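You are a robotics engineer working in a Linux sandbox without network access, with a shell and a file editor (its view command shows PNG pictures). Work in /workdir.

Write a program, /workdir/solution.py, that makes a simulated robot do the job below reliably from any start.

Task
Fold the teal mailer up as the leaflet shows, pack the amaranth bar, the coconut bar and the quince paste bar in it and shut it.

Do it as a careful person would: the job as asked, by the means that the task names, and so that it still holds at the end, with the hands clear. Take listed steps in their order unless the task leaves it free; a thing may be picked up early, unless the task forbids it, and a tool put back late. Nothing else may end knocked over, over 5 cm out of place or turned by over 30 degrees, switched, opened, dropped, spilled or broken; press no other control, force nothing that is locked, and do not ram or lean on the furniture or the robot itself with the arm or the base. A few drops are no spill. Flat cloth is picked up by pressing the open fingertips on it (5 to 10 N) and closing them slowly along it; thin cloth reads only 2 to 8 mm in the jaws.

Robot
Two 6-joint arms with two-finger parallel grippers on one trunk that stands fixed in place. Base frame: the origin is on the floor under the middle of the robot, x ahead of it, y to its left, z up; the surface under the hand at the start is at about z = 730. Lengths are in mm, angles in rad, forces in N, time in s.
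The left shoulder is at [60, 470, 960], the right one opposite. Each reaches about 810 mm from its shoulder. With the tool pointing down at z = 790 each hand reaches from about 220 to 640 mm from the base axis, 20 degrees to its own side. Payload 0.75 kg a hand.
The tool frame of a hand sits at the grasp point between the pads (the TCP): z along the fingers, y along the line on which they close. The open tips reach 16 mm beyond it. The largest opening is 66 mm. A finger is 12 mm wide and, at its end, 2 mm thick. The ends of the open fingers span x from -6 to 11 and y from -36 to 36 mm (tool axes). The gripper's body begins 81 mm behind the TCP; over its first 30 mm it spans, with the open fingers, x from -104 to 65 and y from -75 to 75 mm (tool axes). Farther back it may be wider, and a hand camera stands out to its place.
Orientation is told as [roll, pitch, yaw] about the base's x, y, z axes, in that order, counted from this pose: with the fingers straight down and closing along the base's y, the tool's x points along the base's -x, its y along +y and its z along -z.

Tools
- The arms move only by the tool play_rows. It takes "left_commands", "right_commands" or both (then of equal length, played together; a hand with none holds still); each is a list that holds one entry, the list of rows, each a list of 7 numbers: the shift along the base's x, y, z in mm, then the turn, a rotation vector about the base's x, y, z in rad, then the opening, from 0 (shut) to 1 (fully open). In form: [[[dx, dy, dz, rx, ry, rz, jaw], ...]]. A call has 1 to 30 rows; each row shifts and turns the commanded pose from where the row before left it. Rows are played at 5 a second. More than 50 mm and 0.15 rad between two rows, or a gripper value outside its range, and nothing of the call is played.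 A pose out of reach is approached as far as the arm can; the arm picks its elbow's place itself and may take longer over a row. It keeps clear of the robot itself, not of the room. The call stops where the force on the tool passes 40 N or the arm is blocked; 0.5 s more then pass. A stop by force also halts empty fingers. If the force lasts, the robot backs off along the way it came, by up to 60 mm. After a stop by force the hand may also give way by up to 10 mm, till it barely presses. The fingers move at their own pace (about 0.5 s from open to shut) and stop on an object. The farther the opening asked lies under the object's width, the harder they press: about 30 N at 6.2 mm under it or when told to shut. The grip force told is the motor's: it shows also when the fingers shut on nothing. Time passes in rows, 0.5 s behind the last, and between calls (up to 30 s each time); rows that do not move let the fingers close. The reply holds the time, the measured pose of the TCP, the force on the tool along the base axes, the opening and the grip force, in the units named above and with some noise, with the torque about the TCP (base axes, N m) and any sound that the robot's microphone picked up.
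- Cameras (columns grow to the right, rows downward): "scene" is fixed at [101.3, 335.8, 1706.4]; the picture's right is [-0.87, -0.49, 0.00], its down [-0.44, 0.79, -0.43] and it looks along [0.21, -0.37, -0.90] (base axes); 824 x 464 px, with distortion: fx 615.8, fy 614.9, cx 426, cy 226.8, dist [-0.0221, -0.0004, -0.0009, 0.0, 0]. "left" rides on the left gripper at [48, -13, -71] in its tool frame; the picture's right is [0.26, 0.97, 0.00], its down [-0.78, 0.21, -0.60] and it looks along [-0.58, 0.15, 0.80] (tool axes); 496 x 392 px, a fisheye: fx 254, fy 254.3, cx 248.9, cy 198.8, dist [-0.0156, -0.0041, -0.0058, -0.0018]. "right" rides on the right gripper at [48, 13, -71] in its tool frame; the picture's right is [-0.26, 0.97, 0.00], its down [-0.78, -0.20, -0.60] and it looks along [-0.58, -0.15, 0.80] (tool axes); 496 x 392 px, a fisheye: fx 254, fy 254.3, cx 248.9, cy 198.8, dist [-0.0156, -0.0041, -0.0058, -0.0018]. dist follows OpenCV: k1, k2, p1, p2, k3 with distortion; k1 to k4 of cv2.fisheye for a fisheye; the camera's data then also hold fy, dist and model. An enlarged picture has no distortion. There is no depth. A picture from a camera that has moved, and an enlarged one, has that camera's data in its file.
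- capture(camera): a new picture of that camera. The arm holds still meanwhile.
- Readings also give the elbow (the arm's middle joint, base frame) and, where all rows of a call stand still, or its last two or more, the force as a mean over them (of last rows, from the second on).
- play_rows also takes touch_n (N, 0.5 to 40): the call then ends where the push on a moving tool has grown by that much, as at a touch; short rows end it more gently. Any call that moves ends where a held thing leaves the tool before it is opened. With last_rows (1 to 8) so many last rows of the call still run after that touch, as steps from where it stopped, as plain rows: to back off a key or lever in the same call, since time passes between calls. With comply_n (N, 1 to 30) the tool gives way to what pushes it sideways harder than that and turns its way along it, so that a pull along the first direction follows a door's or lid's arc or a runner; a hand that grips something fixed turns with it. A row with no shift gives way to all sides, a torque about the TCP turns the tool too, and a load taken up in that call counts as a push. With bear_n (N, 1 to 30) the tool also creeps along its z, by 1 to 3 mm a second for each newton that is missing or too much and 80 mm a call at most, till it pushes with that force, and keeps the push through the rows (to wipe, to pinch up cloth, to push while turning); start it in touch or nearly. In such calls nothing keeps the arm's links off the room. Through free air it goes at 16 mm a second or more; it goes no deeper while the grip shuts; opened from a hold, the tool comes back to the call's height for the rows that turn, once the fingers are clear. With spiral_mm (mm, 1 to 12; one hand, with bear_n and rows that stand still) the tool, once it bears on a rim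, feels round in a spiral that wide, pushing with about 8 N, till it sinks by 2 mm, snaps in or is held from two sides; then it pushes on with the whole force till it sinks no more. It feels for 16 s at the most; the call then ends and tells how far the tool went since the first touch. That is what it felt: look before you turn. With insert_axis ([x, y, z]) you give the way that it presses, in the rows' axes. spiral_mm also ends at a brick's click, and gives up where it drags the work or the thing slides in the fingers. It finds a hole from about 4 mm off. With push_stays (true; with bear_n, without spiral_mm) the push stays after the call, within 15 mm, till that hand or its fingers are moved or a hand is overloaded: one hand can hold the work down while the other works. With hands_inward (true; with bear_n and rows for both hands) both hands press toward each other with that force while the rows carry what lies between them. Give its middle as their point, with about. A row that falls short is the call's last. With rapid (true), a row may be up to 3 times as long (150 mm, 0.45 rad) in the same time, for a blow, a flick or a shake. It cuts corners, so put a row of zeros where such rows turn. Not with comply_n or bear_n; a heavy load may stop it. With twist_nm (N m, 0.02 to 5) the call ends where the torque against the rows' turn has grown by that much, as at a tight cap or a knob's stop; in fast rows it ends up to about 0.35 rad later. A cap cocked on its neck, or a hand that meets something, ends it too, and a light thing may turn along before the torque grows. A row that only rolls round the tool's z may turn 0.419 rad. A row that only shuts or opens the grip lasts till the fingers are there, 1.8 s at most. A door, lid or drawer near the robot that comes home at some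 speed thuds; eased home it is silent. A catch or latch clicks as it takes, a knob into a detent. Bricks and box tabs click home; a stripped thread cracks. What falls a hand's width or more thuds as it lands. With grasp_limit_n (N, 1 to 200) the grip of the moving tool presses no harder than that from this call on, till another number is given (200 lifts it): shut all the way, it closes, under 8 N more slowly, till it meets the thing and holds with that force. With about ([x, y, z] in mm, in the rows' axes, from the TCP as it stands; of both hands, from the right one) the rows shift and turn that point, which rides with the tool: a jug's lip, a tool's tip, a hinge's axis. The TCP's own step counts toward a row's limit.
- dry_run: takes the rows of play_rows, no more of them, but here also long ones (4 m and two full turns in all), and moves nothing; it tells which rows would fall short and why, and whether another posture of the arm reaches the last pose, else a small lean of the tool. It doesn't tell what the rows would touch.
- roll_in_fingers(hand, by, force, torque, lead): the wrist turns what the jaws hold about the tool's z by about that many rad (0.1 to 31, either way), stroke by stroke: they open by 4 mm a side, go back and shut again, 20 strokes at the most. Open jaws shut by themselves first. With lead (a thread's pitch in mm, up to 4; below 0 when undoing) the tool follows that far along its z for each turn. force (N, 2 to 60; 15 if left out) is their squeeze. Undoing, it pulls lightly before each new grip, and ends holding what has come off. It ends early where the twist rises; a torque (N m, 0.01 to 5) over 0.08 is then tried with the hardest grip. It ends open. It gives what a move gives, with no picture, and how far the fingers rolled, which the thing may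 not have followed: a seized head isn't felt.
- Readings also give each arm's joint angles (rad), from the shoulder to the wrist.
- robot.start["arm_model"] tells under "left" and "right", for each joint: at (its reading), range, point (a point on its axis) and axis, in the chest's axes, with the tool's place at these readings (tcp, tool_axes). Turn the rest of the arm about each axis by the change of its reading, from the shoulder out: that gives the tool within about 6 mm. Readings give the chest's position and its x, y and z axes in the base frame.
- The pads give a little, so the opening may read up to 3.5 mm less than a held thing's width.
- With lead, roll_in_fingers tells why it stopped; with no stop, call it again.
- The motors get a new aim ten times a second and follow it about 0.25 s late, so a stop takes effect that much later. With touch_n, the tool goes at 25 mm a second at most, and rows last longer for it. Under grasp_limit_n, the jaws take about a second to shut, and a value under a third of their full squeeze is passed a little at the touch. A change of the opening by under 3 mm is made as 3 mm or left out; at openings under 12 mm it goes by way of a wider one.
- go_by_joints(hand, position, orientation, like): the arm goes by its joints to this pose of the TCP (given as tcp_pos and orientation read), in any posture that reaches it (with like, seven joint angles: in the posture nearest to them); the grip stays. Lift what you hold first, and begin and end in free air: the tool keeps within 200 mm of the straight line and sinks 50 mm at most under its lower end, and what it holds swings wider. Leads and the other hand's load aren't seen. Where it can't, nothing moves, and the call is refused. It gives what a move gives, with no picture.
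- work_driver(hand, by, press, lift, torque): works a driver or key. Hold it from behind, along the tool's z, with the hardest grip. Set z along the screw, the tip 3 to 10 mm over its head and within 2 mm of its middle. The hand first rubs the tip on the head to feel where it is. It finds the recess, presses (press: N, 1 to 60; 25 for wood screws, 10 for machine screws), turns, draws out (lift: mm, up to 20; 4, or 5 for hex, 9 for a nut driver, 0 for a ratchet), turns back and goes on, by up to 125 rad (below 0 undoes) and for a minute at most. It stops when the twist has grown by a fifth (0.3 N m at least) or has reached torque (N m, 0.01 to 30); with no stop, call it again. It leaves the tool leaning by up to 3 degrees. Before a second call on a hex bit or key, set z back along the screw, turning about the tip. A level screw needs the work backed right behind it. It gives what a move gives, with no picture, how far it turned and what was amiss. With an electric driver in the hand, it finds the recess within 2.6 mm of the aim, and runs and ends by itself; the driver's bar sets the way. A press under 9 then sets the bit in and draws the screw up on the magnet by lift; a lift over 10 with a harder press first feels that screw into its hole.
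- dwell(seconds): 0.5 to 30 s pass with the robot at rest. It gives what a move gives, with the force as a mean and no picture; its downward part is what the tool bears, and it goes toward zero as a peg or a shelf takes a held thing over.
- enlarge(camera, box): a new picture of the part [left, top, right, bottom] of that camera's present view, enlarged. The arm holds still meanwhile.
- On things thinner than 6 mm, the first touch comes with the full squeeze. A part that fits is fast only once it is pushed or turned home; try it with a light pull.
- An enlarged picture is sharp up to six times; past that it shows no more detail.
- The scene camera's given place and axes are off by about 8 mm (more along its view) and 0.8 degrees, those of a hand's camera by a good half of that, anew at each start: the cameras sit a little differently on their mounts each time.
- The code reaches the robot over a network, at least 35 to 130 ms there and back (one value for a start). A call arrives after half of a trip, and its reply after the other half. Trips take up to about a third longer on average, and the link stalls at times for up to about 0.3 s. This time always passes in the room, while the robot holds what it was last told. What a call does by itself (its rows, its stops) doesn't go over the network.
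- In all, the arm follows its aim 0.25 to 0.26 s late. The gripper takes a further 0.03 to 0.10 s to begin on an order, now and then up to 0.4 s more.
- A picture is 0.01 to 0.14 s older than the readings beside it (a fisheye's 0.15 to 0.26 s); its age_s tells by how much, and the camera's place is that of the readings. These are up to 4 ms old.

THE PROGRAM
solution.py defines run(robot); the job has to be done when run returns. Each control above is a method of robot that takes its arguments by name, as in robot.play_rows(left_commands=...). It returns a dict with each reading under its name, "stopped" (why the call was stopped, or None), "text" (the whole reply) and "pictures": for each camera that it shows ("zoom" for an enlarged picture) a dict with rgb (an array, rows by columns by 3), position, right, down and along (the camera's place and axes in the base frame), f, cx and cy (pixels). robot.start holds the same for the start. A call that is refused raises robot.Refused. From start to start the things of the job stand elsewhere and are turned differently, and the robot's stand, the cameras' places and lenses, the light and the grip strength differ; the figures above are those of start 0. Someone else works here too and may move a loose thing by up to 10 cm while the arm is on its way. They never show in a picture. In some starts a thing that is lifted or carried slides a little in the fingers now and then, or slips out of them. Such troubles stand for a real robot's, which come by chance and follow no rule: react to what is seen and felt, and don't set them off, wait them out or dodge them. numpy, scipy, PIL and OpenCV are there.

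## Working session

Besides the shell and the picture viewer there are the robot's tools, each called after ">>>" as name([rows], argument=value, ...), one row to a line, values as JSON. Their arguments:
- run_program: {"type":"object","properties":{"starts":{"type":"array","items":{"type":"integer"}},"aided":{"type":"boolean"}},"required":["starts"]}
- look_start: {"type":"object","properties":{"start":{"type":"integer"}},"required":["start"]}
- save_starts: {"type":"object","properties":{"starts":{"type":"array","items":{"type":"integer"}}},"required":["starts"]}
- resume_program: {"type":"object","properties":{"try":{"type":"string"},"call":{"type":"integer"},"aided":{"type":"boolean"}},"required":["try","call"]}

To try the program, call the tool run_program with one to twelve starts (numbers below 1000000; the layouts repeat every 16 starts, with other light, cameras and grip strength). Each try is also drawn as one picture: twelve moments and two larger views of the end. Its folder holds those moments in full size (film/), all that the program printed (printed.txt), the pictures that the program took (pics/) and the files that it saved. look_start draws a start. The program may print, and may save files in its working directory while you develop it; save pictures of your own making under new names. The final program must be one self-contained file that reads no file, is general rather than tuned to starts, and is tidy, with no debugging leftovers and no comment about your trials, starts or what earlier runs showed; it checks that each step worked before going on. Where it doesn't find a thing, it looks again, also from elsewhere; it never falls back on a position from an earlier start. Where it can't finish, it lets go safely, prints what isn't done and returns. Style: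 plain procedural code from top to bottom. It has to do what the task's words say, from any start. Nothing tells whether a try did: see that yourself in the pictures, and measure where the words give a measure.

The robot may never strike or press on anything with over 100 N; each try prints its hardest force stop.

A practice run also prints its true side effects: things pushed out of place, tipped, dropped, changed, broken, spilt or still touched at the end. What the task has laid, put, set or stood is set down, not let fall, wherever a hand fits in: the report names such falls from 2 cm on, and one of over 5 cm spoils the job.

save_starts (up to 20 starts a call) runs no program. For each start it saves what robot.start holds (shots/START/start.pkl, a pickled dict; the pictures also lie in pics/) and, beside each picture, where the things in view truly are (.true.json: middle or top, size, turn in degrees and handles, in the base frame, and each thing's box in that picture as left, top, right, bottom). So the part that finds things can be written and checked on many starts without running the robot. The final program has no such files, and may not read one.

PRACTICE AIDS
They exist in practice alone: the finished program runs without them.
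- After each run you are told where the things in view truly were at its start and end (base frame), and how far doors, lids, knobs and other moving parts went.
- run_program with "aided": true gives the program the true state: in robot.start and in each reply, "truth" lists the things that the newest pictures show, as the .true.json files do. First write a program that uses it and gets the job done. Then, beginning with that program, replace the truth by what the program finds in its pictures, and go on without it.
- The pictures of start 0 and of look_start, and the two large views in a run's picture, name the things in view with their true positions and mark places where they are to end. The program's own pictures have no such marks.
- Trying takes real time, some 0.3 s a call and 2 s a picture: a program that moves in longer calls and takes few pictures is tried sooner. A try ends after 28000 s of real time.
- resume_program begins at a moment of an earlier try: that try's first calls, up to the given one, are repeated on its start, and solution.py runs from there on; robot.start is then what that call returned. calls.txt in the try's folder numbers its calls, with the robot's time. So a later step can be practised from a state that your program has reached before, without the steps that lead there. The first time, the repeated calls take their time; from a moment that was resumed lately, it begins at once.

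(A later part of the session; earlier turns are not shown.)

```bash
cd /workdir; cat src/c_see.py src/d_track.py
```

```text
# ---------------------------------------------------------------- pictures

def project(picture, points, camera):
    """Pixels of points, for a camera pose (place, axes) given in the points' frame."""
    q = (np.atleast_2d(points) - camera[0]) @ camera[1]
    model, k = picture.get('model'), picture.get('dist')
    if model == 'fisheye':
        off = np.hypot(q[:, 0], q[:, 1]) + 1e-9
        angle = np.arctan2(off, q[:, 2])
        x, y = q[:, :2].T * angle * np.polyval([*k[3::-1], 1], angle ** 2) / off
    else:
        x, y = q[:, :2].T / np.maximum(q[:, 2], 1e-3)
        if model is not None:
            r2 = np.minimum(x * x + y * y, 2)
            gain = 1 + r2 * (k[0] + r2 * (k[1] + r2 * k[4]))
            x, y = (x * gain + 2 * k[2] * x * y + k[3] * (r2 + 2 * x * x),
                    y * gain + k[2] * (r2 + 2 * y * y) + 2 * k[3] * x * y)
    return np.column_stack([picture['f'] * x + picture['cx'], picture.get('fy', picture['f']) * y + picture['cy']])


def told_camera(picture):
    axes = np.column_stack([picture['right'], picture['down'], picture['along']]).astype(float)
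    u, _, v = np.linalg.svd(axes)
    return np.array(picture['position'], float), u @ v


def sample(image, pixels):
    """Values of a one-channel image at pixels of any shape; nan outside it."""
    flat = pixels.reshape(-1, pixels.shape[-2], 2).astype(np.float32)
    values = cv2.remap(image, flat[..., 0], flat[..., 1], cv2.INTER_LINEAR, borderValue=float('nan'))
    return values.reshape(pixels.shape[:-1])


def arm_parts(hand, tip, turn, joints, width):
    """Clouds of points whose hulls enclose an arm: the fingers, the hand's body, the forearm and the upper arm."""
    def block(xs, ys, zs):
        return np.array([(x, y, z) for x in xs for y in ys for z in zs], float)

    def finger(side, ups):
        return np.vstack([block(np.linspace(-3 - .34 * up, 10 + .21 * up + 5 * (up > 50), 3),
                                side * (width / 2 + np.linspace(-1, min(2.5 + .41 * up, 25), 3)), [TIP[2] + 1 - up])
                          for up in ups])

    parts = [finger(side, ups) for side in (1, -1) for ups in ((0, 25, 50), (56, 70, 90))]
    body = [block((-25, 25), (-80, 80), (-100, -70)), block((-118, 68), (-32, 32), (-140, -68)),
            block((-38, 38), (-38, 38), (-205, -135))]
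    ball = block(*[(-45, 45)] * 3)
    wrist, elbow = tip - turn @ (TIP + 200 * UP), shoulder(hand) + about_z(-SIDE[hand] * joints[0]) @ about_y(joints[1]) @ LINKS[1]
    return ([(part - TIP) @ turn.T + tip for part in parts + body]
            + [np.vstack([ball + wrist, ball + elbow]), np.vstack([ball + elbow, ball + shoulder(hand)])])


def prepare(picture, camera, hiding):
    """Add per pixel the amounts of teal and of warm colour, their shares of the brightness,
    and how far the view is free of the `hiding` clouds."""
    image = cv2.GaussianBlur(picture['rgb'].astype(np.float32), (0, 0), .6)
    grey = (image.min(2) > .8 * image.max(2)) & (image.min(2) > 70) & (image.max(2) < 235)
    cast = np.median(image[grey], 0) if grey.sum() > 2000 else np.ones(3, np.float32)
    r, g, b = picture['channels'] = cv2.split(image * cast.mean() / cast)
    picture['teal'] = .6 * g + .4 * b - r, (np.minimum(g, 1.15 * b) - r) / (g + 25)
    picture['warm'] = r - np.minimum(g, b), 1.5 * (r - np.minimum(g, b)) / (r + 25)
    picture['free'] = free = np.full(r.shape, 9999, np.float32)
    for distance, cloud in sorted(((np.linalg.norm(cloud - camera[0], axis=1).min(), cloud) for cloud in hiding),
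                                  key=lambda pair: -pair[0]):
        cloud = (cloud[:, None] + cloud[None]).reshape(-1, 3) / 2
        ahead = (cloud - camera[0]) @ camera[1][:, 2] > .15 * np.linalg.norm(cloud - camera[0], axis=1)
        if ahead.sum() > 2:
            hull = cv2.convexHull(np.round(project(picture, cloud[ahead], camera)).astype(np.int32))
            cv2.fillConvexPoly(free, hull, float(distance))
    if picture.get('model') == 'fisheye':
        rows, columns = np.indices(r.shape)
        free[np.hypot(columns - picture['cx'], rows - picture['cy']) > .485 * r.shape[1]] = 0
    return picture


def edge_points(angles, chosen=slice(None)):
    """The sample points on the panels' rims, in the mailer's frame, and the rims' directions."""
    turns, shifts = (np.array(part)[EDGE_PANEL[chosen]] for part in zip(*panel_frames(angles).values()))
    return np.einsum('nij,nj->ni', turns, EDGE_POINT[chosen]) + shifts, np.einsum('nij,nj->ni', turns, EDGE_ALONG[chosen])


def first_hits(eye, points, angles):
    """For rays from the eye through points: how far the card is (1 at the point), and whether it is teal there."""
    nearest, teal = np.full(len(points), np.inf), np.zeros(len(points), bool)
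    for panel, (turn, shift) in zip(PANELS.values(), panel_frames(angles).values()):
        source, rays = (eye - shift) @ turn, (points - eye) @ turn + 1e-9
        face = (np.clip(source[2], -HALF_CARD, HALF_CARD) - source[2]) / rays[:, 2]
        face[~inside(panel.outline, source[:2] + face[:, None] * rays[:, :2]) | (face <= 0)] = np.inf
        starts, steps = panel.outline - source[:2], np.roll(panel.outline, -1, 0) - panel.outline
        skew = rays[:, :1] * steps[:, 1] - rays[:, 1:2] * steps[:, 0]
        rim = (starts[:, 0] * steps[:, 1] - starts[:, 1] * steps[:, 0]) / skew
        share = (starts[:, 0] * rays[:, 1:2] - starts[:, 1] * rays[:, :1]) / skew
        rim[(np.abs(share - .5) > .5) | (np.abs(source[2] + rim * rays[:, 2:]) > HALF_CARD) | (rim <= 0)] = np.inf
        reach = np.minimum(face, rim.min(1))
        teal = np.where(reach < nearest, (face == reach) | panel.creased[rim.argmin(1)], teal)
        nearest = np.minimum(nearest, reach)
    return nearest, teal


def edge_pixels(picture, camera, angles):
    """For the rim points where teal is seen to end: their numbers, pixels, outward directions and pixels per mm."""
    points, along = edge_points(angles)
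    pixels, distance = project(picture, points, camera), np.linalg.norm(points - camera[0], axis=1)
    chosen = np.flatnonzero((sample(picture['free'], pixels[None])[0] > distance) & ((points - camera[0]) @ camera[1][:, 2] > 10))
    points, along, pixels, distance = points[chosen], along[chosen], pixels[chosen], distance[chosen]
    aside = np.cross((points - camera[0]) / distance[:, None], along)
    lengthwise = np.linalg.norm(aside, axis=1)
    aside /= lengthwise[:, None] + 1e-9
    reach, teal = (part.reshape(4, -1) for part in first_hits(
        camera[0], np.vstack([points + way * aside for way in (-1.8, -.4, .4, 1.8)]), angles))
    usable = ((teal[0] == teal[1]) & (teal[1] != teal[2]) & (teal[2] == teal[3]) & (lengthwise > .3)
              & (np.abs(reach[1:3] - 1).min(0) * distance < 6))
    tangent = project(picture, points + along, camera) - pixels
    across = np.column_stack([tangent[:, 1], -tangent[:, 0]]) / (np.linalg.norm(tangent, axis=1)[:, None] + 1e-9)
    across *= np.sign(((project(picture, points + aside, camera) - pixels) * across).sum(1) * (teal[1] - .5))[:, None]
    return chosen[usable], pixels[usable], across[usable], picture['f'] / distance[usable]


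def find_edges(colour, pixels, outward, reach):
    """From each pixel, the way along `outward` to where a colour ends; nan if not within `reach` pixels."""
    steps = np.arange(-np.ceil(reach.max()) - 3, np.ceil(reach.max()) + 3.1, .5)
    probes = pixels[:, None] + outward[:, None] * steps[None, :, None]
    amount, share = (sample(image, probes) for image in colour)
    middle = steps[5:-5]
    fall = np.nan_to_num(amount[:, 3:-7] - amount[:, 7:-3]) / (np.nan_to_num(amount[:, :-10]).clip(0) + 20)
    good = (share[:, :-10] > .2) & (np.minimum(share[:, 10:], share[:, 8:-2]) < .6 * share[:, :-10])
    score = np.where(good & (np.abs(middle) < reach[:, None] + .5), fall * np.exp(-.35 * (middle / reach[:, None]) ** 2), 0)
    best, rows = np.clip(score.argmax(1), 1, len(middle) - 2), np.arange(len(pixels))
    before, peak, after = fall[rows, best - 1], fall[rows, best], fall[rows, best + 1]
    fine = np.clip(.5 * (before - after) / np.minimum(before - 2 * peak + after, -1e-6), -1, 1)
    return np.where(score.max(1) > .12, middle[best] + .5 * fine, np.nan)


def support(picture, camera, angles, missing):
    """How well the picture shows the outline that these crease angles give; a point not found counts as `missing`."""
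    chosen, pixels, outward, scale = edge_pixels(picture, camera, angles)
    if not len(chosen):
        return 0
    ways = find_edges(picture['teal'], pixels, outward, np.clip(3 * scale, 2.5, 45))
    return np.nan_to_num(1 / (1 + (ways / scale / 2) ** 2), nan=missing).sum()


def fit_outline(picture, camera, angles, spread, loose=None, reaches=(12, 8, 5, 3, 2, 1.5), pivot=(0, 0, 0)):
    """Refine a camera's pose in the mailer's frame, and the crease angles named in `loose`.

    `spread` tells how far the pose may be off (shifts in mm, turns about `pivot` in rad) and
    `loose` the same for angles. Gives the pose, the angles, the number of outline points that
    fit, and their share of those that should be seen."""
    names, pivot = list(loose or {}), np.asarray(pivot, float)
    spread = np.array([*spread, *[loose[name] for name in names]], float)
    nudges = np.diag([.02] * 3 + [1e-4] * 3 + [.02] * len(names))

    def state(x):
        turn = turn_by(x[3:6])
        return ((pivot + turn @ (camera[0] - pivot) + x[:3], turn @ camera[1]),
                {**angles, **{name: angles.get(name, 0) + change for name, change in zip(names, x[6:])}})

    def misses(x):
        pose, folded = state(x)
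        return ((project(picture, edge_points(folded, chosen)[0], pose) - targets) * outward).sum(1) / noise

    x, fitting, expected = np.zeros(len(spread)), 0, 1
    for reach in reaches:
        chosen, pixels, outward, scale = edge_pixels(picture, *state(x))
        if len(chosen) < 8:
            break
        ways, expected = find_edges(picture['teal'], pixels, outward, np.clip(reach * scale, 2.5, 45)), len(chosen)
        targets = pixels + outward * np.nan_to_num(ways)[:, None]
        found = ~np.isnan(ways) & (sample(picture['free'], (targets + 2 * outward)[None])[0] > picture['f'] / scale)
        chosen, targets, outward, noise = chosen[found], targets[found], outward[found], np.hypot(.6, .5 * scale[found])
        if len(chosen) < 8:
            break
        for _ in range(3):
            miss = misses(x)
            slopes = np.column_stack([(misses(x + nudge) - miss) / nudge.sum() for nudge in nudges])
            weight = .3 / (1 + (miss / max(reach / 2.5, .8)) ** 2)
            information = (slopes.T * weight) @ slopes + np.diag(spread ** -2)
            x = x - np.linalg.solve(information, (slopes.T * weight) @ miss + x / spread ** 2)
        fitting = int((np.abs(misses(x)) < 1.2).sum())
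    return *state(x), fitting, fitting / expected


# The fingers as the hand's camera sees them: outline points in the tool frame and their directions.

def finger_outline(width):
    points, directions = [], []
    for side in (1, -1):
        face = width / 2 - .08
        for a in np.linspace(2, 36, 18):
            points.append([8.5 + .209 * a, side * (face + .99 + .408 * a), TIP[2] - a])
            directions.append([.209, side * .408, -1])
        for a in np.linspace(.15, .85, 7):
            points.append([8.5 - 10.05 * a, side * face, TIP[2]])
            directions.append([1, 0, 0])
        for a in np.linspace(2, 44, 18):
            points.append([-1.55 - .339 * a, side * (face + .088 * a), TIP[2] - a])
            directions.append([.339, -side * .088, 1])
    return np.array(points), np.array(directions)


def measure_mount(hand, picture):
    """Where the hand's camera really sits in the tool frame, from the open fingers in its picture."""
    place, turn = read_pose(hand)
    told = told_camera(picture)
    nominal = ((told[0] - place) @ turn, turn.T @ told[1])
    points, directions = finger_outline(world.reply[hand + '_width'])

    def mount(x):
        return nominal[0] + x[:3], turn_by(x[3:]) @ nominal[1]

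    def outline(x):
        pixels = project(picture, points, mount(x))
        tangent = project(picture, points + .1 * directions, mount(x)) - pixels
        across = np.column_stack([tangent[:, 1], -tangent[:, 0]]) / np.linalg.norm(tangent, axis=1)[:, None]
        middles = np.repeat(pixels.reshape(2, -1, 2).mean(1), len(points) // 2, 0)
        return pixels, across * np.sign(((pixels - middles) * across).sum(1))[:, None]

    def contrast(x):
        pixels, out = outline(x)
        return np.nansum(np.clip(sample(shade, pixels + 3 * out) - sample(shade, pixels - 3 * out), -.5, .5))

    bright = cv2.GaussianBlur(picture['rgb'].astype(np.float32), (0, 0), .6).max(2)
    shade, sideways = np.log(bright + 30), np.arange(-10, 10.1, 1.25)
    x = max((np.r_[nominal[1] @ [a, b, c], 0, 0, 0] for a in sideways for b in sideways for c in (-9, -4.5, 0, 4.5, 9)),
            key=contrast)
    for reach in (7, 4, 2, 2):
        pixels, out = outline(x)
        steps = np.arange(-reach - 1, reach + 1.1, .25)
        values = sample(bright, pixels[:, None] + out[:, None] * steps[None, :, None])
        rise = np.nan_to_num(values[:, 4:] - values[:, :-4])
        targets, clear = pixels + out * steps[2:-2][rise.argmax(1), None], rise.max(1) > 8
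        x = least_squares(lambda x: np.r_[((project(picture, points, mount(x)) - targets) * out).sum(1) * clear,
                                          x / [8, 8, 8, .008, .008, .008]],
                          x, loss='cauchy', f_scale=max(.7, reach / 5), x_scale=[1, 1, 1, .005, .005, .005]).x
    return mount(x)


# ---------------------------------------------------------------- keeping track of the mailer

TABLE = 730.
GRID_STEP = 4.
GRID = np.stack(np.meshgrid(np.arange(-100, 1000, GRID_STEP), np.arange(-800, 600, GRID_STEP), indexing='ij'), -1)


def from_above(image, picture, camera, height):
    """An image laid out on the level plane at this height, one value per grid cell."""
    points = np.column_stack([GRID.reshape(-1, 2), np.full(GRID[..., 0].size, height)])
    pixels = project(picture, points, camera)
    pixels[(points - camera[0]) @ camera[1][:, 2] < 20] = -9
    return sample(image, pixels.reshape(GRID.shape))


def search_mailer(picture, camera, turns, radius):
    """The place whose outline covers the teal best, within `radius` of the present one, and how well."""
    teal = from_above(np.where(picture['free'] < 9999, np.nan, picture['teal'][1]), picture, camera, box.centre[2])
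    evidence = np.where(np.isnan(teal), 0, np.where(teal > .22, 1, -.5)).astype(np.float32)
    far = np.linalg.norm(GRID - box.centre[:2], axis=2) > radius
    frames, eye, best = panel_frames(box.angles), camera[0] - box.centre, (-np.inf,)
    for change in turns:
        turn, shape = about_z(change) @ box.turn, np.zeros((161, 161), np.uint8)
        for name, panel in PANELS.items():
            corners = (np.pad(panel.outline, ((0, 0), (0, 1))) @ frames[name][0].T + frames[name][1]) @ turn.T
            shadow = corners + (corners - eye) * corners[:, 2:] / (eye[2] - corners[:, 2:])
            cv2.fillPoly(shape, [np.round((shadow[:, 1::-1] / GRID_STEP + 80) * 16).astype(np.int32)], 1, shift=4)
        pattern = 2. * shape - cv2.dilate(shape, np.ones((11, 11), np.uint8))
        match = np.where(far, -np.inf, cv2.filter2D(evidence, -1, pattern.astype(np.float32), borderType=0))
        cell = np.unravel_index(match.argmax(), match.shape)
        if match[cell] > best[0]:
            best = (match[cell], np.array([*GRID[cell], box.centre[2]]), turn, match[cell] / shape.sum())
    return best[1:]


def in_box_frame(camera):
    return in_box(camera[0]), box.turn.T @ camera[1]


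def hiding_parts(viewer=None):
    """The parts of the arms that can be in a camera's way; for a hand's own camera, only its fingers."""
    return [part for hand in SIDE for part in arm_parts(
        hand, *tip_pose(hand), read_joints(hand), world.reply[hand + '_width'])[:4 if hand == viewer else None]]


def scene_view():
    return prepare(world.robot.capture(camera='scene')['pictures']['scene'], world.scene_camera, hiding_parts())


def scene_zoom(points, margin):
    """An enlarged scene picture of these points and `margin` mm around them."""
    picture = world.scene_picture
    height, width = picture['rgb'].shape[:2]
    pixels = project(picture, points, world.scene_camera)
    room = margin * picture['f'] / np.linalg.norm(np.mean(points, 0) - world.scene_camera[0])
    low, high = pixels.min(0) - room, pixels.max(0) + room
    half = np.array([width, height]) / 2 * np.clip(((high - low) / [width, height]).max(), 1 / 6, .99)
    middle = np.clip((low + high) / 2, half, [width, height] - half)
    area = [float(v) for v in (*(middle - half), *(middle + half))]
    return prepare(world.robot.enlarge(camera='scene', box=area)['pictures']['zoom'], world.scene_camera, hiding_parts())


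def mailer_zoom(margin=25):
    return scene_zoom(edge_points(box.angles)[0] @ box.turn.T + box.centre, margin)


def set_box_by(seen, camera):
    """Put the mailer where a camera, seen at this pose in its frame, says."""
    box.turn = about_z(heading(camera[1] @ seen[1].T))
    box.centre = np.array([*(camera[0] - box.turn @ seen[0])[:2], box.centre[2]])


def doubts():
    """How far each crease that has been bent and is not locked may be from the angle that it is thought to have."""
    return {name: 4 for name in box.angles if name not in box.locked}


def best_choice(picture, camera, angles, choices, missing=-.5, lead=0):
    """The crease angles changed by the choice that the picture supports best, if it is better by `lead`."""
    return max([(support(picture, camera, angles, missing) + lead, angles)]
               + [(support(picture, camera, {**angles, **choice}, missing), {**angles, **choice}) for choice in choices],
               key=lambda pair: pair[0])[1]


def find_again(radius, turn, creases=()):
    """Find the mailer with the scene camera, if it may be so many mm and degrees off, and these creases at any angle."""
    box.centre, box.turn, _ = search_mailer(scene_view(), world.scene_camera, np.radians(np.arange(-turn, turn + 1, 3)), radius)
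    picture = mailer_zoom()
    seen, angles = fit_outline(picture, in_box_frame(world.scene_camera), box.angles, (6, 6, .01, 1e-5, 1e-5, .05), doubts())[:2]
    for name in creases:
        box.angles[name] = best_choice(picture, seen, angles, [{name: angle} for angle in range(-50, 111, 5)], 0, 12)[name]
        angles[name] = box.angles[name]
    set_box_by(seen, world.scene_camera)


def hand_view(hand):
    """A picture from the hand's camera at rest, and where that camera is thought to be."""
    time.sleep(.25)
    picture = world.robot.capture(camera=hand)['pictures'][hand]
    if not hasattr(arms[hand], 'mount'):
        arms[hand].mount = measure_mount(hand, picture)
    hiding = hiding_parts(hand)
    if hand == LEFT and world.carried:
        tip, turn = tip_pose(hand)
        level = about_z(heading(turn))
        hiding.append(tip + np.array([(x, y, z) for x in (-54, 54) for y in (-21, 21) for z in (-8, 15)]) @ level.T)
    return prepare(picture, hand_camera(hand), hiding), hand_camera(hand)


def hand_camera(hand):
    (tip, turn), mount = tip_pose(hand), arms[hand].mount
    return tip + turn @ (mount[0] - TIP), turn @ mount[1]


def tip_by_camera(hand, camera):
    mount = arms[hand].mount
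    turn = camera[1] @ mount[1].T
    return camera[0] - turn @ (mount[0] - TIP), turn


def sighting_misses(hand, sightings, errors):
    misses = [errors / ERROR_SPREAD]
    for joints, seen_tip, seen_turn in sightings:
        tip, turn = tip_at(hand, joints, errors)
        misses += [(tip - seen_tip) / 1.5, turn_of(turn @ seen_turn.T) / .008]
    return np.concatenate(misses)


def look(hand, choices=()):
    """Measure with the hand's camera where the mailer lies beside its fingertips, and its crease angles.

    `choices` lists what some of these angles may be. If the outline fits badly, the mailer is
    sought in a wider range. Gives the picture."""
    arms[hand].offset = np.zeros(3)
    picture, camera = hand_view(hand)
    tip, fits = in_box(tip_pose(hand)[0]), []

    def fit(seen, angles):
        return fit_outline(picture, seen, angles, (4, 4, 2, .012, .012, .025), doubts(), pivot=tip)

    for wider in (False, True):
        seen, angles = in_box_frame(camera), box.angles
        if wider:
            seen = fit_outline(picture, seen, angles, (15, 15, 2, .005, .005, .08), reaches=(26, 20, 14), pivot=tip)[0]
        if choices:
            angles = best_choice(picture, *fit(seen, angles)[:2], choices)
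        fits.append(fit(seen, angles))
        looked(hand, *fits[-1][2:], tip_by_camera(hand, fits[-1][0])[0] - tip, fits[-1][1])  #D
        if fits[-1][3] > .75:
            break
    seen, angles, fitting, share = max(fits, key=lambda fit: fit[2] * fit[3])
    if fitting < 20 or share < .55:
        raise Amiss(f'the {hand} camera does not see the mailer as it should lie')
    box.angles, box.turn = angles, about_z(heading(camera[1] @ seen[1].T))
    shift = tip_pose(hand)[0] - at(*tip_by_camera(hand, seen)[0])
    box.centre, arms[hand].offset = box.centre + shift * [1, 1, 0], -shift * UP
    return picture


def measure(hand, crease, low, high, step=4):
    box.angles.setdefault(crease, 0)
    look(hand, [{crease: angle} for angle in range(low, high + 1, step)])
    return box.angles[crease]


# ---------------------------------------------------------------- getting ready

def aside(hand):
    return np.array([350., 290 * SIDE[hand] - 30, 960]), DOWN


def stand_aside(*hands, jaw=None):
    travel_both({hand: (*aside(hand), jaw) for hand in hands or SIDE})


def begin(robot):
    world.robot, world.reply, world.clicks = robot, robot.start, 0
    world.holder, world.carried, world.set_on, world.packed = None, None, {}, []
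    world.scene_picture = robot.start['pictures']['scene']
    world.scene_camera = told_camera(world.scene_picture)
    box.centre, box.turn, box.angles = np.array([400, -100, TABLE + HALF_CARD]), np.eye(3), {}
    box.locked = set()
    for hand, arm in arms.items():
        arm.errors, arm.offset = np.zeros(12), np.zeros(3)
        arm.extra_leads = np.zeros((2, 6)) + [0, -.0066, .001, .001, -.001, 0]
        arm.jaw, arm.turn = .95, DOWN
        command_outright(hand, joints_for(hand, *aside(hand)))


def find_blank():
    """Find the flat blank in the scene picture; gives that camera's pose in the blank's frame."""
    box.centre, box.turn, quality = search_mailer(scene_view(), world.scene_camera, np.radians(np.arange(0, 360, 4)), 500)
    if quality < .35:
        raise Amiss('the flat mailer is not to be seen')
    picture, seen = mailer_zoom(40), in_box_frame(world.scene_camera)
    seen = fit_outline(picture, seen, {}, (20, 20, 12, .005, .005, .05), reaches=(20, 14, 9, 6))[0]
    return fit_outline(picture, seen, {}, (20, 20, 12, .012, .012, .05))[0]


def survey():
    """Look at the flat blank from several poses; that gives its place, the arms' errors and the scene camera's."""
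    scene_seen, sightings = find_blank(), {hand: [] for hand in SIDE}
    middle = np.array([np.clip(box.centre[0], 330, 380), np.clip(box.centre[1], -110, -40), box.centre[2]])
    for hand, side in SIDE.items():
        for place, lean, spin in (((40, 70, 150), 18, 0), ((10, 20, 100), 35, -55), ((60, 50, 110), 25, 35)):
            travel(hand, middle + np.multiply(place, (1, side, 1)), leaning(lean, 100 * side, 180 + spin * side))
            picture, camera = hand_view(hand)
            centre, turn, _ = search_mailer(picture, camera, np.radians(np.arange(-10, 11, 2.5)), 70)
            seen = (camera[0] - centre) @ turn, turn.T @ camera[1]
            seen = fit_outline(picture, seen, {}, (15, 15, 12, .06, .06, .06), reaches=(25, 18, 12, 8))[0]
            seen, _, fitting, share = fit_outline(picture, seen, {}, (15, 15, 12, .06, .06, .06))
            if fitting >= 50 and share >= .6:
                sightings[hand].append((read_joints(hand), *tip_by_camera(hand, seen)))
        stand_aside(hand)
        if not sightings[hand]:
            raise Amiss(f'the {hand} camera does not see the mailer')

    def placed(x, hand):
        return [(joints, x[:3] + about_z(x[3]) @ tip, about_z(x[3]) @ turn) for joints, tip, turn in sightings[hand]]

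    def misses(x):
        return np.concatenate([[(x[2] - TABLE - HALF_CARD) / 3]] + [
            sighting_misses(hand, placed(x, hand), errors) for hand, errors in zip(SIDE, x[4:].reshape(2, -1))])

    x = least_squares(misses, np.r_[box.centre, heading(box.turn), np.zeros(24)], loss='soft_l1',
                      x_scale=np.r_[5, 5, 5, .02, ERROR_SPREAD, ERROR_SPREAD]).x
    box.centre, box.turn = x[:3], about_z(x[3])
    world.scene_camera = at(*scene_seen[0]), box.turn @ scene_seen[1]
    for hand, errors in zip(SIDE, x[4:].reshape(2, -1)):
        arms[hand].errors = errors
```

```bash
cd /workdir; cat src/e_drag.py src/f_fold.py src/g_sides.py src/h_lid.py
```

```text
# ---------------------------------------------------------------- moving the mailer on the table

FACING = -np.pi / 2                             # the lid points away from the robot
PLATFORM = 262.                                 # nearer than this the hands meet the robot's platform
# Where the mailer has to lie for the hands to reach it: x, y and yaw.
TUCK_PLACE = np.array([287, -60, FACING])
FRONT_PLACE = np.array([382, -58, FACING])
EAR_PLACE = np.array([368, -52, FACING])
SIDE_PLACES = {LEFT: np.array([372, -64, FACING + .04]), RIGHT: np.array([376, 42, FACING - .05])}
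LID_PLACE = np.array([376, 38, FACING])
PACK_PLACE = np.array([375, -42, FACING])
SIDE_SPOTS = [(-178, 30), (178, 30), (-113, 30), (113, 30)]
FLAT_SPOTS = [(-178, 0), (178, 0), (-113, 0), (113, 0), (-100, 80), (100, 80), (0, 236), (0, 160), (-50, -82), (50, -82), (0, 0)]


def in_easy_reach(hand, tip, turn):
    try:
        return joints_for(hand, tip, turn)[1] < SHOULDER_STOP - .05
    except Amiss:
        return False


def pressing_turn(hand, tips):
    """The least outward lean at which the hand reaches all these places; None if there is none."""
    for lean in (18, 24, 30, 36):
        turn = leaning(lean, 100 * SIDE[hand], 180 - 40 * SIDE[hand])
        if all(tip[0] > PLATFORM + 15 and in_easy_reach(hand, tip, turn) for tip in tips[[0, len(tips) // 2, -1]]):
            return turn
    return None


def drag_plan(centre, angle, spots):
    """For each hand a spot to press, its way and the hand's turn, to slide the mailer to a new place."""
    parts = np.linspace(0, 1, int(max(np.linalg.norm(centre - box.centre) / 9, abs(angle) / .05)) + 2)
    ways = [np.array([box.centre + (centre - box.centre) * part + about_z(angle * part) @ box.turn @ [*spot, 0]
                      for part in parts]) for spot in spots]
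    usable = {hand: [(way, turn) for way in ways for turn in [pressing_turn(hand, way)] if turn is not None]
              for hand in SIDE}
    pairs = [(np.linalg.norm(a[0][0] - b[0][0]), {LEFT: a, RIGHT: b}) for a in usable[LEFT] for b in usable[RIGHT]
             if (a[0] - b[0])[:, 1].min() > 110 and np.linalg.norm(a[0][0] - b[0][0]) > 175]
    return max(pairs, key=lambda pair: pair[0])[1] if pairs else None


def drag(plan):
    """Press the fingertips on their spots and lead them along their ways."""
    travel_both({hand: (way[0] + 45 * UP, turn, 0) for hand, (way, turn) in plan.items()})
    play({hand: rows_to(hand, way[0] + 3 * UP, step=12) + rows_to(hand, push=-4 * UP) for hand, (way, _) in plan.items()})
    rows = {}
    for hand, (way, _) in plan.items():
        arms[hand].offset = arms[hand].offset + (way[0][2] - tip_pose(hand)[0][2]) * UP
        pull = 2.5 * (way[-1] - way[0]) / (np.linalg.norm(way[-1] - way[0]) + 5)
        rows[hand] = rows_to(hand, way[0], push=-8 * UP, step=40) + [
            row for tip in way[1:] for row in rows_to(hand, tip, push=pull - 8 * UP, step=40)]
    play(rows)
    play({hand: rows_to(hand, push=np.zeros(3)) + rows_to(hand, way[-1] + 60 * UP, step=20) for hand, (way, _) in plan.items()})
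    for hand in SIDE:
        arms[hand].offset = np.zeros(3)


def off_place(place):
    """The shift and the turn that bring the mailer to this place."""
    return np.append(place[:2] - box.centre[:2], 0), (place[2] - heading(box.turn) + np.pi) % (2 * np.pi) - np.pi


def lies_at(place, near, square):
    shift, angle = off_place(place)
    return np.linalg.norm(shift) < near and abs(angle) < np.radians(square)


def slide_to(place, spots):
    """Unless it lies there, slide the mailer to this place with a fingertip of each hand on it."""
    if lies_at(place, 12, 4):
        return
    for _ in range(8):
        shift, angle = off_place(place)
        for turned, shifted in ((1, 1), (.5, .5), (.33, .33), (.2, .5), (.3, 0), (0, .5), (.15, 0)):
            centre = box.centre + shifted * shift
            plan = drag_plan(centre, turned * angle, spots) if abs(turned * angle) < 1 else None
            if plan:
                break
        else:
            raise Amiss('the mailer lies where the hands can not slide it')
        drag(plan)
        box.centre, box.turn = centre, about_z(turned * angle) @ box.turn
        stand_aside()
        find_again(80, 30)
        tell(f'dragged {turned} {shifted}')  #D
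        if lies_at(place, 9, 3):
            return
    raise Amiss('the mailer does not slide to the working place')


# ---------------------------------------------------------------- fingers on panels

def toe(turn, jaw):
    """From between the fingers' ends to the lowest corner of the lower finger."""
    corners = np.array([(x, y * (jaw * OPENING / 2 + .5), 0) for x in (-5, 5) for y in (-1, 1)]) @ turn.T
    weights = np.exp(2 * (corners[:, 2].min() - corners[:, 2]))
    return weights @ corners / weights.sum()


def hold(hand, spot, turn, force):
    """Press the shut fingertips on a flat part of the mailer."""
    travel(hand, at(*own(hand, *spot)) - 95 * turn[:, 2], turn, 0)
    look(hand)
    point = at(*own(hand, *spot, HALF_CARD))
    place_tip(hand, point - 9 * turn[:, 2], tries=1)
    touch_down(hand, point - toe(turn, 0), force)


def panel_axes(panel, angles):
    """The directions from a panel's crease to its far edge, and out of its inner face."""
    frame = box.turn @ panel_frames({**box.angles, **angles})[panel][0]
    return frame @ np.cross(UP, PANELS[panel].axis), frame[:, 2]


def toe_to_edge(hand, panel, edge, force):
    """Set the lower finger on the table outside an edge and slide it in till it pushes on the edge."""
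    arm, out = arms[hand], box.turn @ np.cross(UP, PANELS[panel].axis)
    reach, foot = toe(arm.turn, arm.jaw), np.array([*on_panel(panel, edge)[:2], table_height()])
    place_tip(hand, foot + 8 * out + 8 * UP - reach)
    arm.offset = arm.offset + (foot[2] - reach[2] - touch_down(hand, foot + 8 * out - reach, 2.5)) * UP
    play({hand: rows_to(hand, push=-6 * UP) + rows_to(hand, foot - reach, push=-2.5 * out - 6 * UP, step=4)
          + rows_to(hand, push=-force * out - 6 * UP)})


def prise(hand, creases, panel, edge, top, force):
    """Push on a flat panel's edge and carry it up; once it has slipped off, it stays a little raised."""
    toe_to_edge(hand, panel, edge, force)
    reach, rows = toe(arms[hand].turn, arms[hand].jaw), []
    for part in np.linspace(0, 1, 7)[1:]:
        angles = {crease: part * top / len(creases) for crease in creases}
        tip, (out, normal) = on_panel(panel, edge, angles) - reach, panel_axes(panel, angles)
        rows += rows_to(hand, tip, push=force * (.2 * part * normal - (1 + .3 * part) * out), step=6)
    play({hand: rows})
    shot(hand, 'prising')  #D
    move(hand, tip + 12 * (out - normal), push=np.zeros(3), step=14)
    shot(hand, 'prised')  #D


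def behind(hand, panel, edge, angles, depth):
    """Where the fingertips are when the lower finger reaches `depth` behind a panel's edge."""
    arm, (out, normal) = arms[hand], panel_axes(panel, angles)
    along = out * (arm.turn[:, 2] @ out) + normal * (arm.turn[:, 2] @ normal)
    point = on_panel(panel, edge, angles) + depth * (unit(along) if along @ normal < 0 else -out)
    return np.array([*point[:2], max(point[2], box.centre[2] + 1)]) - toe(arm.turn, arm.jaw)


def beside(hand, panel, edge, depth, gap):
    """The same for the panel as it is, but `gap` farther out."""
    return behind(hand, panel, edge, {}, depth) + gap * box.turn @ np.cross(UP, PANELS[panel].axis)


def swing(hand, panel, edge, poses, depths, force, step):
    """Lead the lower finger behind a panel's edge through these sets of crease angles."""
    play({hand: [row for angles, depth in zip(poses, np.broadcast_to(depths, len(poses)))
                 for row in rows_to(hand, behind(hand, panel, edge, angles, depth),
                                    push=force * panel_axes(panel, angles)[1], step=step)]})


def touching(panel, point, angles, turn, gap=0, fingers=(-1, 1)):
    """Where a finger's end is, or both shut, when it lies against a panel's outside and ends over this point."""
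    edges = np.array([(x, side * y, -up) for up in range(0, 64, 3) for side in fingers
                      for x in (-5 - .339 * up, 5 + .209 * up) for y in (.088 * up, 1 + .408 * up)])
    edges = edges @ turn.T @ box.turn @ panel_frames({**box.angles, **angles})[panel][0] + point
    over = edges[inside(PANELS[panel].outline, edges), 2]
    return on_panel(panel, point - (over.max(initial=0) + HALF_CARD + gap) * UP, angles)


# ---------------------------------------------------------------- the tuck flap, the front and the back

SPRING_BACK = .62                               # how much of a farther bend stays in a crease


def survey_edge(panel, edge, height, crease, low, high, step=4):
    """Bring the right hand over a panel's edge, on its outside, and measure a crease from there."""
    place_tip(RIGHT, beside(RIGHT, panel, edge, 0, 12) + height * UP, tries=1, step=20)
    return measure(RIGHT, crease, low, high, step)


def crease_flap(name, edge, turn_at, prising, top, seconds, wanted):
    """With the right hand, prise a flap up and bend it over till it stays at the wanted angle."""
    travel(RIGHT, on_panel(name, prising[0]) + 50 * UP - toe(turn_at(0), 1), turn_at(0), 1)
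    angle = measure(RIGHT, name, 0, 100)
    for _ in range(8):
        if angle > wanted - 6:
            return
        if angle < 7:
            prise(RIGHT, [name], name, *prising)
            box.angles[name] = 10
            angle = survey_edge(name, edge, 45, name, 0, 40, 2)
            continue
        arms[RIGHT].turn = turn_at(angle)
        if angle < 12:
            toe_to_edge(RIGHT, name, edge, 4)
        else:
            place_tip(RIGHT, beside(RIGHT, name, edge, 12, 8), tries=1)
        for part in np.array_split(np.linspace(angle + 8, top, 14), 2):
            arms[RIGHT].turn = turn_at(part[0])
            swing(RIGHT, name, edge, [{name: stop} for stop in part], 12, 4, 9)
        shot(RIGHT, 'bent')  #D
        wait(seconds)
        swing(RIGHT, name, edge - 2 * UP, [{name: stop} for stop in np.linspace(top - 10, wanted - 18, 6)], 10, 0, 14)
        lift(RIGHT, 45)
        box.angles[name] = wanted
        angle = measure(RIGHT, name, 0, 100)
        if angle > wanted / 2:
            top = min(top + (wanted - angle) / SPRING_BACK, 175)
    if angle < wanted - 6:
        raise Amiss(f'the {name} flap does not stay up')


def crease_tuck():
    """Crease the tuck flap to just under square: so it will press on the front wall and hold the lid shut."""
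    slide_to(TUCK_PLACE, FLAT_SPOTS)
    hold(LEFT, (-14, 133), tool(LEFT, 34, -20, -120), 16)
    turn, edge = tool(RIGHT, 28, 0, 180, (8, 90)), np.array([42, 262.9, -HALF_CARD])
    crease_flap('tuck', edge, lambda angle: turn, (edge - (19, 0, 0), 44, 9), TUCK_TOP, .5, TUCK_WANTED)
    lift(LEFT, 40)


def lift_back():
    """Bend the back wall so far that the lid's end stays off the table."""
    slide_to(TUCK_PLACE, SIDE_SPOTS + [(0, 0)])
    hold(LEFT, (25, -4), tool(LEFT, 25, 0, -150), 14)
    turn, edge = tool(RIGHT, 25, 0, 180, (18, 90)), np.array([30, 211.4, -HALF_CARD])
    travel(RIGHT, on_panel('lid', edge) + box.turn @ [0, 14, 76] - toe(turn, 1), turn, 1)
    look(RIGHT)
    if box.angles.get('back', 0) < 4:
        prise(RIGHT, ['back'], 'lid', edge, 38, 4)
        box.angles['back'] = 7
    first = survey_edge('lid', edge, 72, 'back', 0, 30, 2)
    move(RIGHT, beside(RIGHT, 'lid', edge, 18, 14), step=14)
    angles = np.interp(range(9), [0, 4, 8], [first, first + 20, 70])
    swing(RIGHT, 'lid', edge, [{'back': angle, 'lid': min(10, angle - first)} for angle in angles], 18, 1.5, 14)
    shot(RIGHT, 'bent')  #D
    swing(RIGHT, 'lid', edge, [{'back': angle} for angle in (60, 50, 42)], 18, 0, 25)
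    lift(RIGHT, 50)
    box.angles['back'] = 26
    if measure(RIGHT, 'back', 0, 50, 2) < 17:
        raise Amiss('the back wall has not come up')
    lift(LEFT, 70)
    stand_aside()


def raise_front():
    slide_to(FRONT_PLACE, SIDE_SPOTS)
    hold(LEFT, (25, 35), tool(LEFT, 28, 15, -150), 15)
    move(LEFT, push=box.turn @ [0, -FRONT_BRACE, -15])
    edge = np.array([42, -110.1, -HALF_CARD])

    def turn_at(angle):
        return tool(RIGHT, 8, 0, 0, (14 if angle < 70 else 19, -90))

    crease_flap('front', edge, turn_at, (edge - (64, 0, 0), 42, FRONT_FORCE), 138, 30, 85)
    lift(LEFT, 40)


def raise_back():
    slide_to(FRONT_PLACE, SIDE_SPOTS)
    lift(LEFT, 50)
    hold(LEFT, (125, -10), tool(LEFT, 40, 0, 0), 14)
    turn, edge, top = tool(RIGHT, 41, 0, 0, (8, 90)), np.array([15, 211.4, -HALF_CARD]), 146
    travel(RIGHT, at(110, 60, 190), turn, 1)
    travel(RIGHT, beside(RIGHT, 'lid', edge, 18, 8) - 70 * turn[:, 2], turn)
    look(RIGHT)
    for _ in range(3):
        first, lid = box.angles['back'], box.angles.get('lid', 0)
        place_tip(RIGHT, beside(RIGHT, 'lid', edge, 18, 8), tries=1)
        angles = np.linspace(first, top, int((top - first) / 8))
        swing(RIGHT, 'lid', edge, [{'back': angle, 'lid': lid + min(10, (angle - first) / 3)} for angle in angles],
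              np.interp(angles, [25, 70], [16, 26]), 1.5, 14)
        shot(RIGHT, 'bent')  #D
        wait(20)
        wait(20)
        swing(RIGHT, 'lid', edge - 2 * UP, [{'back': angle} for angle in np.linspace(top - 3, 80, 6)], 20, 0, 20)
        lift(RIGHT, 60)
        box.angles.update(back=84, lid=9)
        if measure(RIGHT, 'back', 20, 110, 3) > 72:
            stand_aside(RIGHT)
            lift(LEFT, 90)
            return
        top += 5
    raise Amiss('the back wall does not stay up')


# ---------------------------------------------------------------- holding the mailer by its front wall

def stand_by(hand):
    travel(hand, at(*own(hand, 200, -35, 160)), tool(hand, 30, 0, 135))


def let_go_front():
    if world.holder:
        hand, world.holder = world.holder, None
        move(hand, push=np.zeros(3))
        set_jaw(hand, .4)
        draw_back(hand, 110)
        stand_by(hand)


def grip_front(hand):
    """Take the front wall between the fingers, near this hand's end of it."""
    turn, spot = tool(hand, 37, 0, 180, (2, -90)), own(hand, 31, -97.5)
    travel(hand, at(*own(hand, 120, -70, 150)), turn, .5)
    travel(hand, on_panel('front', spot) - 50 * turn[:, 2], turn)
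    look(hand)
    place_tip(hand, on_panel('front', spot), tries=1)
    world.holder = hand
    set_jaw(hand, 0, grasp_limit_n=30)
    if not 1 < world.reply[hand + '_width'] < 5:
        raise Amiss('the fingers have missed the front wall')
    box.centre = box.centre + (on_panel('front', spot) - on_panel('front', spot, {'front': 87})) * [1, 1, 0]
    box.angles['front'] = 87


def hold_front(hand, place):
    """Hold the mailer down by its front wall, and first slide it to this place unless it lies there."""
    if world.holder != hand:
        let_go_front()
        grip_front(hand)
    if not lies_at(place, 12, 4):
        shift, angle = off_place(place)
        grip, turn = tip_pose(hand, arms[hand].joints)[0] - box.centre, about_z(angle)
        move(hand, push=np.zeros(3))
        move(hand, box.centre + shift + turn @ grip, turn=turn @ arms[hand].turn, step=8)
        box.centre, box.turn = box.centre + shift, turn @ box.turn
    if not arms[hand].push.any():
        move(hand, push=-12 * UP)


# ---------------------------------------------------------------- the ears

def fold_ear(hand, end):
    """Push an ear round with the shut fingers, far enough for it to stay square."""
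    name, top = f'{hand} {end} ear', 155
    hold_front(OTHER[hand], EAR_PLACE)
    turn = tool(hand, 45, -27, -54) if end == 'back' else tool(hand, 43, -10, -50)

    def place(angle, gap=0):
        height = 51.5 + np.interp(angle, [30, 110], [12, 34])
        return touching(name, own(hand, 118, height if end == 'back' else -height), {name: angle}, turn, gap)

    travel(hand, place(0, 8) - 70 * turn[:, 2], turn, 0)
    look(hand)
    place_tip(hand, place(0, 8), tries=1)
    move(hand, *map(place, np.linspace(0, top, 8)), step=9)
    shot(hand, 'bent')  #D
    wait(15)
    move(hand, *[place(angle, 3) for angle in (130, 105, 80)], step=12)
    draw_back(hand, 70)
    box.angles[name] = 90
    if end == 'back':
        measure(hand, 'back', 60, 95, 3)
    if measure(hand, name, 0, 90, 6) < 65:
        raise Amiss(f'the {name} does not stay folded')


def straighten_back(hand):
    """Bring the back wall upright again by a push on the lid."""
    hold_front(OTHER[hand], EAR_PLACE)
    turn = tool(hand, 48, 0, 0, (4, 90))

    def against(angle, gap=0):
        return touching('lid', own(hand, 38, 195), {'back': angle}, turn, gap)

    travel(hand, at(*own(hand, 170, 70, 190)), turn, 0)
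    travel(hand, against(60, 6) - 45 * turn[:, 2], turn)
    place_tip(hand, against(60, 6), tries=1)
    move(hand, *map(against, (70, 80, 91)), step=9)
    move(hand, against(78, 3), step=12)
    draw_back(hand, 60)
    box.angles['back'] = 85
    measure(hand, 'back', 60, 100, 3)
    travel(hand, at(*own(hand, 190, 30, 190)), turn)


# ---------------------------------------------------------------- the side walls

def rolled(hand, outer, roll):
    return {hand + ' outer': outer, hand + ' top': .35 * roll, hand + ' inner': .65 * roll}


def latched(hand):
    return {hand + ' outer': 90, hand + ' top': 81, hand + ' inner': 98}


def raise_side(hand):
    """Prise the side's free edge off the table, get behind it and crease the side wall."""
    hold_front(OTHER[hand], SIDE_PLACES[hand])
    inner, edge = hand + ' inner', own(hand, 205.6, -27, -HALF_CARD)
    for force in (11, 13, 15, 15, None):
        travel(hand, at(*own(hand, 205, -27, 70)), tool(hand, 10, 0, 90), .6)
        measure(hand, inner, 0, 40)
        if in_box(on_panel(inner, edge))[2] > 7:
            break
        if not force:
            raise Amiss(f'the {hand} side does not lift off the table')
        prise(hand, [hand + ' top', inner], inner, edge, 56, force)
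        box.angles[inner] = 12
    arms[hand].turn = tool(hand, 18, 0, 88, (3, -90))
    move(hand, beside(hand, inner, edge, 15, 14) + 25 * UP, beside(hand, inner, edge, 15, 14), step=14)
    poses = [(0, 12), (11, 23), (22, 32), (34, 32), (45, 32), (60, 32), (75, 34), (90, 35), (90, 45), (90, 56)]
    swing(hand, inner, edge, [rolled(hand, *pose) for pose in poses], 15, 1.5, 12)
    shot(hand, 'up')  #D
    wait(3)
    swing(hand, inner, edge - 3 * UP, [rolled(hand, *pose) for pose in ((90, 45), (70, 35), (45, 30))], 12, 0, 16)
    lift(hand, 40)
    box.angles.update(rolled(hand, 50, 30))
    look(hand, [rolled(hand, outer, roll) for outer in range(0, 71, 5) for roll in (5, 20, 35)])
    if box.angles[hand + ' outer'] < 25:
        raise Amiss(f'the {hand} side has not come up')


def leading(hand, outer, roll, gap=0):
    """The pose in which the inner finger's end lies on the side's inner wall, folded so far."""
    turn = tool(hand, 20, 0, 90, (np.interp(outer, [50, 86], [2, 10]), -90))
    end = touching(hand + ' inner', own(hand, 172, -18), rolled(hand, outer, roll), turn, gap, (SIDE[hand],))
    return end - SIDE[hand] * turn[:, 1] * 14, turn, 28 / OPENING


def astride_wall(hand, x, z, width, lean):
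    """The pose with the inner finger's end at this place and the outer finger outside the side wall."""
    turn = tool(hand, lean, 0, 90, (10, -90))
    return at(*own(hand, x, -18, z)) - SIDE[hand] * turn[:, 1] * width / 2, turn, width / OPENING


def wall_stands(hand):
    """Look at a side from over it: whether its wall stands upright."""
    tip, turn, jaw = leading(hand, 35, 25, 12)
    travel(hand, tip + box.turn @ own(hand, 22, 0, 60), turn, jaw)
    look(hand, [latched(hand)] + [rolled(hand, outer, roll) for outer in range(36, 61, 8) for roll in (20, 60, 90, 120)])
    return box.angles[hand + ' outer'] > 80


def roll_in(hand):
    """Stand the side wall up, roll its inner wall down over the ears and pinch the two together."""
    place_tip(hand, *leading(hand, 35, 25, 12), tries=1)
    play({hand: [row for pose in ((50, 30), (70, 35), (86, 42)) for row in rows_to(hand, *leading(hand, *pose), step=9)]},
         grasp_limit_n=14)
    shot(hand, 'landed')  #D
    for angle in np.radians((40, 68, 96)):      # on an arc round the wall's top, so that the upper crease bends first
        cos, sin = np.cos(angle), np.sin(angle)
        play({hand: rows_to(hand, *astride_wall(hand, 83 - 24 * sin, 59 + 24 * cos, 34, 20),
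                            push=-7 * box.turn @ own(hand, cos, 0, sin), step=4)})
        shot(hand, 'plunge')  #D
    for *pose, push in ((65, 45, 28, 14, 8), (69, 38, 21, 6, 7), (63, 30, 26, 3, 4), (56, 13, 30, 0, 2)):
        play({hand: rows_to(hand, *astride_wall(hand, *pose), push=-push * UP, step=4)})
        shot(hand, 'plunge')  #D
    try:
        play({hand: rows_to(hand, at(*own(hand, 77, -22, 16)), jaw=.2, push=np.zeros(3), step=2) + rows_to(hand) * 2},
             grasp_limit_n=30)
    except Amiss:                               # snapping in, the inner wall leaves the fingers, which ends the call
        resync(hand)
        resync(OTHER[hand])
        move(OTHER[hand], push=-12 * UP)
    shot(hand, 'snapped')  #D
    move(hand, at(*own(hand, 80, -20, 18)), step=3)


def roll_side(hand):
    """Roll a side in and draw its inner wall down till the tab clicks into the floor."""
    hold_front(OTHER[hand], SIDE_PLACES[hand])
    clicks = world.clicks
    if not wall_stands(hand):
        roll_in(hand)
        for grip, outward, down in ((14, 0, 22), (14, 8, 27), (20, 10, 27)):
            if world.clicks == clicks:
                set_jaw(hand, 0, grasp_limit_n=grip)
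                move(hand, push=box.turn @ own(hand, outward, 0, -down))
                wait(1)
                shot(hand, 'pinch', [hand + ' top'])  #D
        move(hand, push=np.zeros(3))
        set_jaw(hand, .4)
        box.angles.update(latched(hand) if world.clicks > clicks else rolled(hand, 50, 110))
        anchor(hand)
        move(hand, at(*own(hand, 80, -32, 75)), at(*own(hand, 110, -40, 120)), step=14)
        if not wall_stands(hand):
            raise Amiss(f'the {hand} wall has sprung open')
    if world.clicks == clicks:
        press_wall(hand, 20)
        shot(hand, 'pressed', [hand + ' top'])  #D
        move(hand, push=np.zeros(3))
        draw_back(hand, 80)
    box.angles.update({**latched(hand), hand + ' front ear': 90, hand + ' back ear': 90, 'front': 88, 'back': 88})
    box.locked.update(name for name in box.angles if name.startswith(hand))
    stand_by(hand)


def lean_lid():
    """Push the lid back a little by the tuck flap's edge: its wing overhangs the way of the side wall."""
    hold_front(RIGHT, SIDE_PLACES[LEFT])
    turn = tool(LEFT, 25, 0, 30)

    def against(lid, gap=0):
        return on_panel('tuck', (-38, 265 + gap, 0), {'lid': lid}) + 14 * turn[:, 2]

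    travel(LEFT, at(-150, -35, 160), turn, 0)
    first = measure(LEFT, 'lid', -20, 20, 2)
    if first > -1:
        place_tip(LEFT, against(first, 14), tries=1)
        move(LEFT, *map(against, np.linspace(first, -25, 4)), step=9)
        shot(LEFT, 'bent')  #D
        move(LEFT, against(0, 10), at(-150, -35, 160), step=14)
        box.angles['lid'] = -4
        if measure(LEFT, 'lid', -20, 20, 2) > 3:
            raise Amiss('the lid does not stay back')


def press_wall(hand, force):
    """Press the shut fingertips on the top of this hand's side wall."""
    turn = tool(hand, 40, 0, -90)
    travel(hand, at(*own(hand, 175, -20, 130)), turn, 0)
    travel(hand, at(*own(hand, 125, 10, 110)), turn)
    look(hand)
    place_tip(hand, at(*own(hand, 81, 10, 68)))
    touch_down(hand, at(*own(hand, 80, 10, 61)), force)


# ---------------------------------------------------------------- the lid

def fold_wing(hand):
    """Push a wing round with the shut fingers, which turn along with it."""
    hold_front(OTHER[hand], LID_PLACE)
    name = hand + ' wing'

    def pose(angle, give=0, gap=0):
        toward = np.interp(angle, [20, 130], [30, -16])
        turn = tool(hand, 64, toward, 88 + toward)
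        return touching(name, own(hand, 110, 148), {name: angle, 'lid': box.angles['lid'] + give}, turn, gap), turn

    tip, turn = pose(0, 0, 10)
    travel(hand, at(*own(hand, 220, 40, 150)), turn, 0)
    travel(hand, tip - 40 * turn[:, 2], turn)
    measure(hand, 'lid', -18, 18, 3)
    place_tip(hand, *pose(0, 0, 10), tries=1)
    stops = ((0, 0), (20, 8), (45, 10), (70, 7), (90, 3), (115, -2), (140, -6), (158, -8))
    play({hand: [row for stop in stops for row in rows_to(hand, *pose(*stop), step=9)]})
    shot(hand, 'bent')  #D
    wait(15)
    move(hand, *[pose(angle, -4, 3)[0] for angle in (135, 110, 85)], step=12)
    draw_back(hand, 70)
    box.angles[name] = 95
    if measure(hand, name, 0, 100, 5) < 85:
        raise Amiss(f'the {name} does not stay folded')
    stand_by(hand)


def open_lid():
    """Bend the lid back by a wing's edge, so that a hand fits into the box."""
    hold_front(RIGHT, LID_PLACE)
    turn = tool(LEFT, 64, 0, 88)

    def against(lid, gap=0):
        return on_panel('left wing', own(LEFT, 131 + gap, 168), {'lid': lid}) + 20 * turn[:, 2]

    travel(LEFT, against(box.angles['lid'], 12) - 90 * turn[:, 2], turn, 0)
    first = measure(LEFT, 'lid', -50, 20, 3)
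    place_tip(LEFT, against(first, 12), tries=1)
    move(LEFT, *map(against, np.linspace(first, LID_BACK, 9)), step=9)
    shot(LEFT, 'bent')  #D
    wait(5)
    move(LEFT, *[against(lid, 5) for lid in np.linspace(LID_BACK, -30, 4)], step=12)
    draw_back(LEFT, 90)
    box.angles['lid'] = -45
    if measure(LEFT, 'lid', -70, 20, 3) > -36:
        raise Amiss('the lid does not stay open')
    stand_by(LEFT)
    hold_front(RIGHT, PACK_PLACE)
    let_go_front()
    stand_aside(RIGHT)


def shut_lid():
    """Tip the lid forward, then lead it down between the open fingers, which bend the tuck flap in behind the front wall."""
    if not lies_at(PACK_PLACE, 16, 6):
        hold_front(RIGHT, PACK_PLACE)
        let_go_front()
    press_wall(LEFT, 10)
    turn = tool(RIGHT, 64, 15, -75)

    def against(lid, gap=0):
        return touching('lid', (48, 185, 0), {'lid': lid}, turn, gap)

    def astride(lid, tuck, wider=0):
        angles = {'lid': lid, 'tuck': tuck}
        back, front = (on_panel(name, (10, y, -HALF_CARD), angles) for name, y in (('lid', 176), ('tuck', 235)))
        span = (back - front) @ box.turn
        width = np.linalg.norm(span) + wider
        return (back - unit(back - front) * width / 2,
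                tool(RIGHT, np.interp(lid, [30, 70], [28, 6]), 0, 0, (np.degrees(np.arctan2(span[2], span[1])), -90)),
                min(width / OPENING, 1))

    if box.angles['lid'] < 15:
        first = box.angles['lid'] - 10
        travel(RIGHT, against(first, 8) - 110 * turn[:, 2], turn, 0)
        look(RIGHT)
        place_tip(RIGHT, against(first, 8), tries=1)
        move(RIGHT, *map(against, np.linspace(first, 58, 8)), step=10)
        shot(RIGHT, 'tipped')  #D
        move(RIGHT, *[against(lid, 4) for lid in (40, 20)], step=12)
        draw_back(RIGHT, 80)
        box.angles['lid'] = 24
        measure(RIGHT, 'lid', -10, 45, 3)
    tip, turn, jaw = astride(box.angles['lid'], box.angles['tuck'], 8)
    travel(RIGHT, at(130, 10, 200), turn, jaw)
    travel(RIGHT, tip - 50 * turn[:, 2], turn)
    look(RIGHT)
    place_tip(RIGHT, *astride(box.angles['lid'], box.angles['tuck'], 8), tries=1)
    for stop in ((32, 88), (40, 104), (50, TUCK_IN), (58, TUCK_IN), (66, TUCK_IN), (70, 108, 10), (78, 100, 18), (90, 90, 14)):
        play({RIGHT: rows_to(RIGHT, *astride(*stop), step=5)})
        shot(RIGHT, f'lid {stop}')  #D
    move(RIGHT, push=-8 * UP)
    shot(RIGHT, 'down')  #D
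    checkpoint('shut')  #D
    wait(30)
    move(RIGHT, push=np.zeros(3))
    lift(RIGHT, 28, 6)
    draw_back(RIGHT, 70)
    box.angles.update(lid=90, tuck=90)
    if measure(RIGHT, 'lid', 30, 94, 3) < 83:
        raise Amiss('the lid does not stay shut')
    move(LEFT, push=np.zeros(3))
    draw_back(LEFT, 90)
    stand_aside()
```

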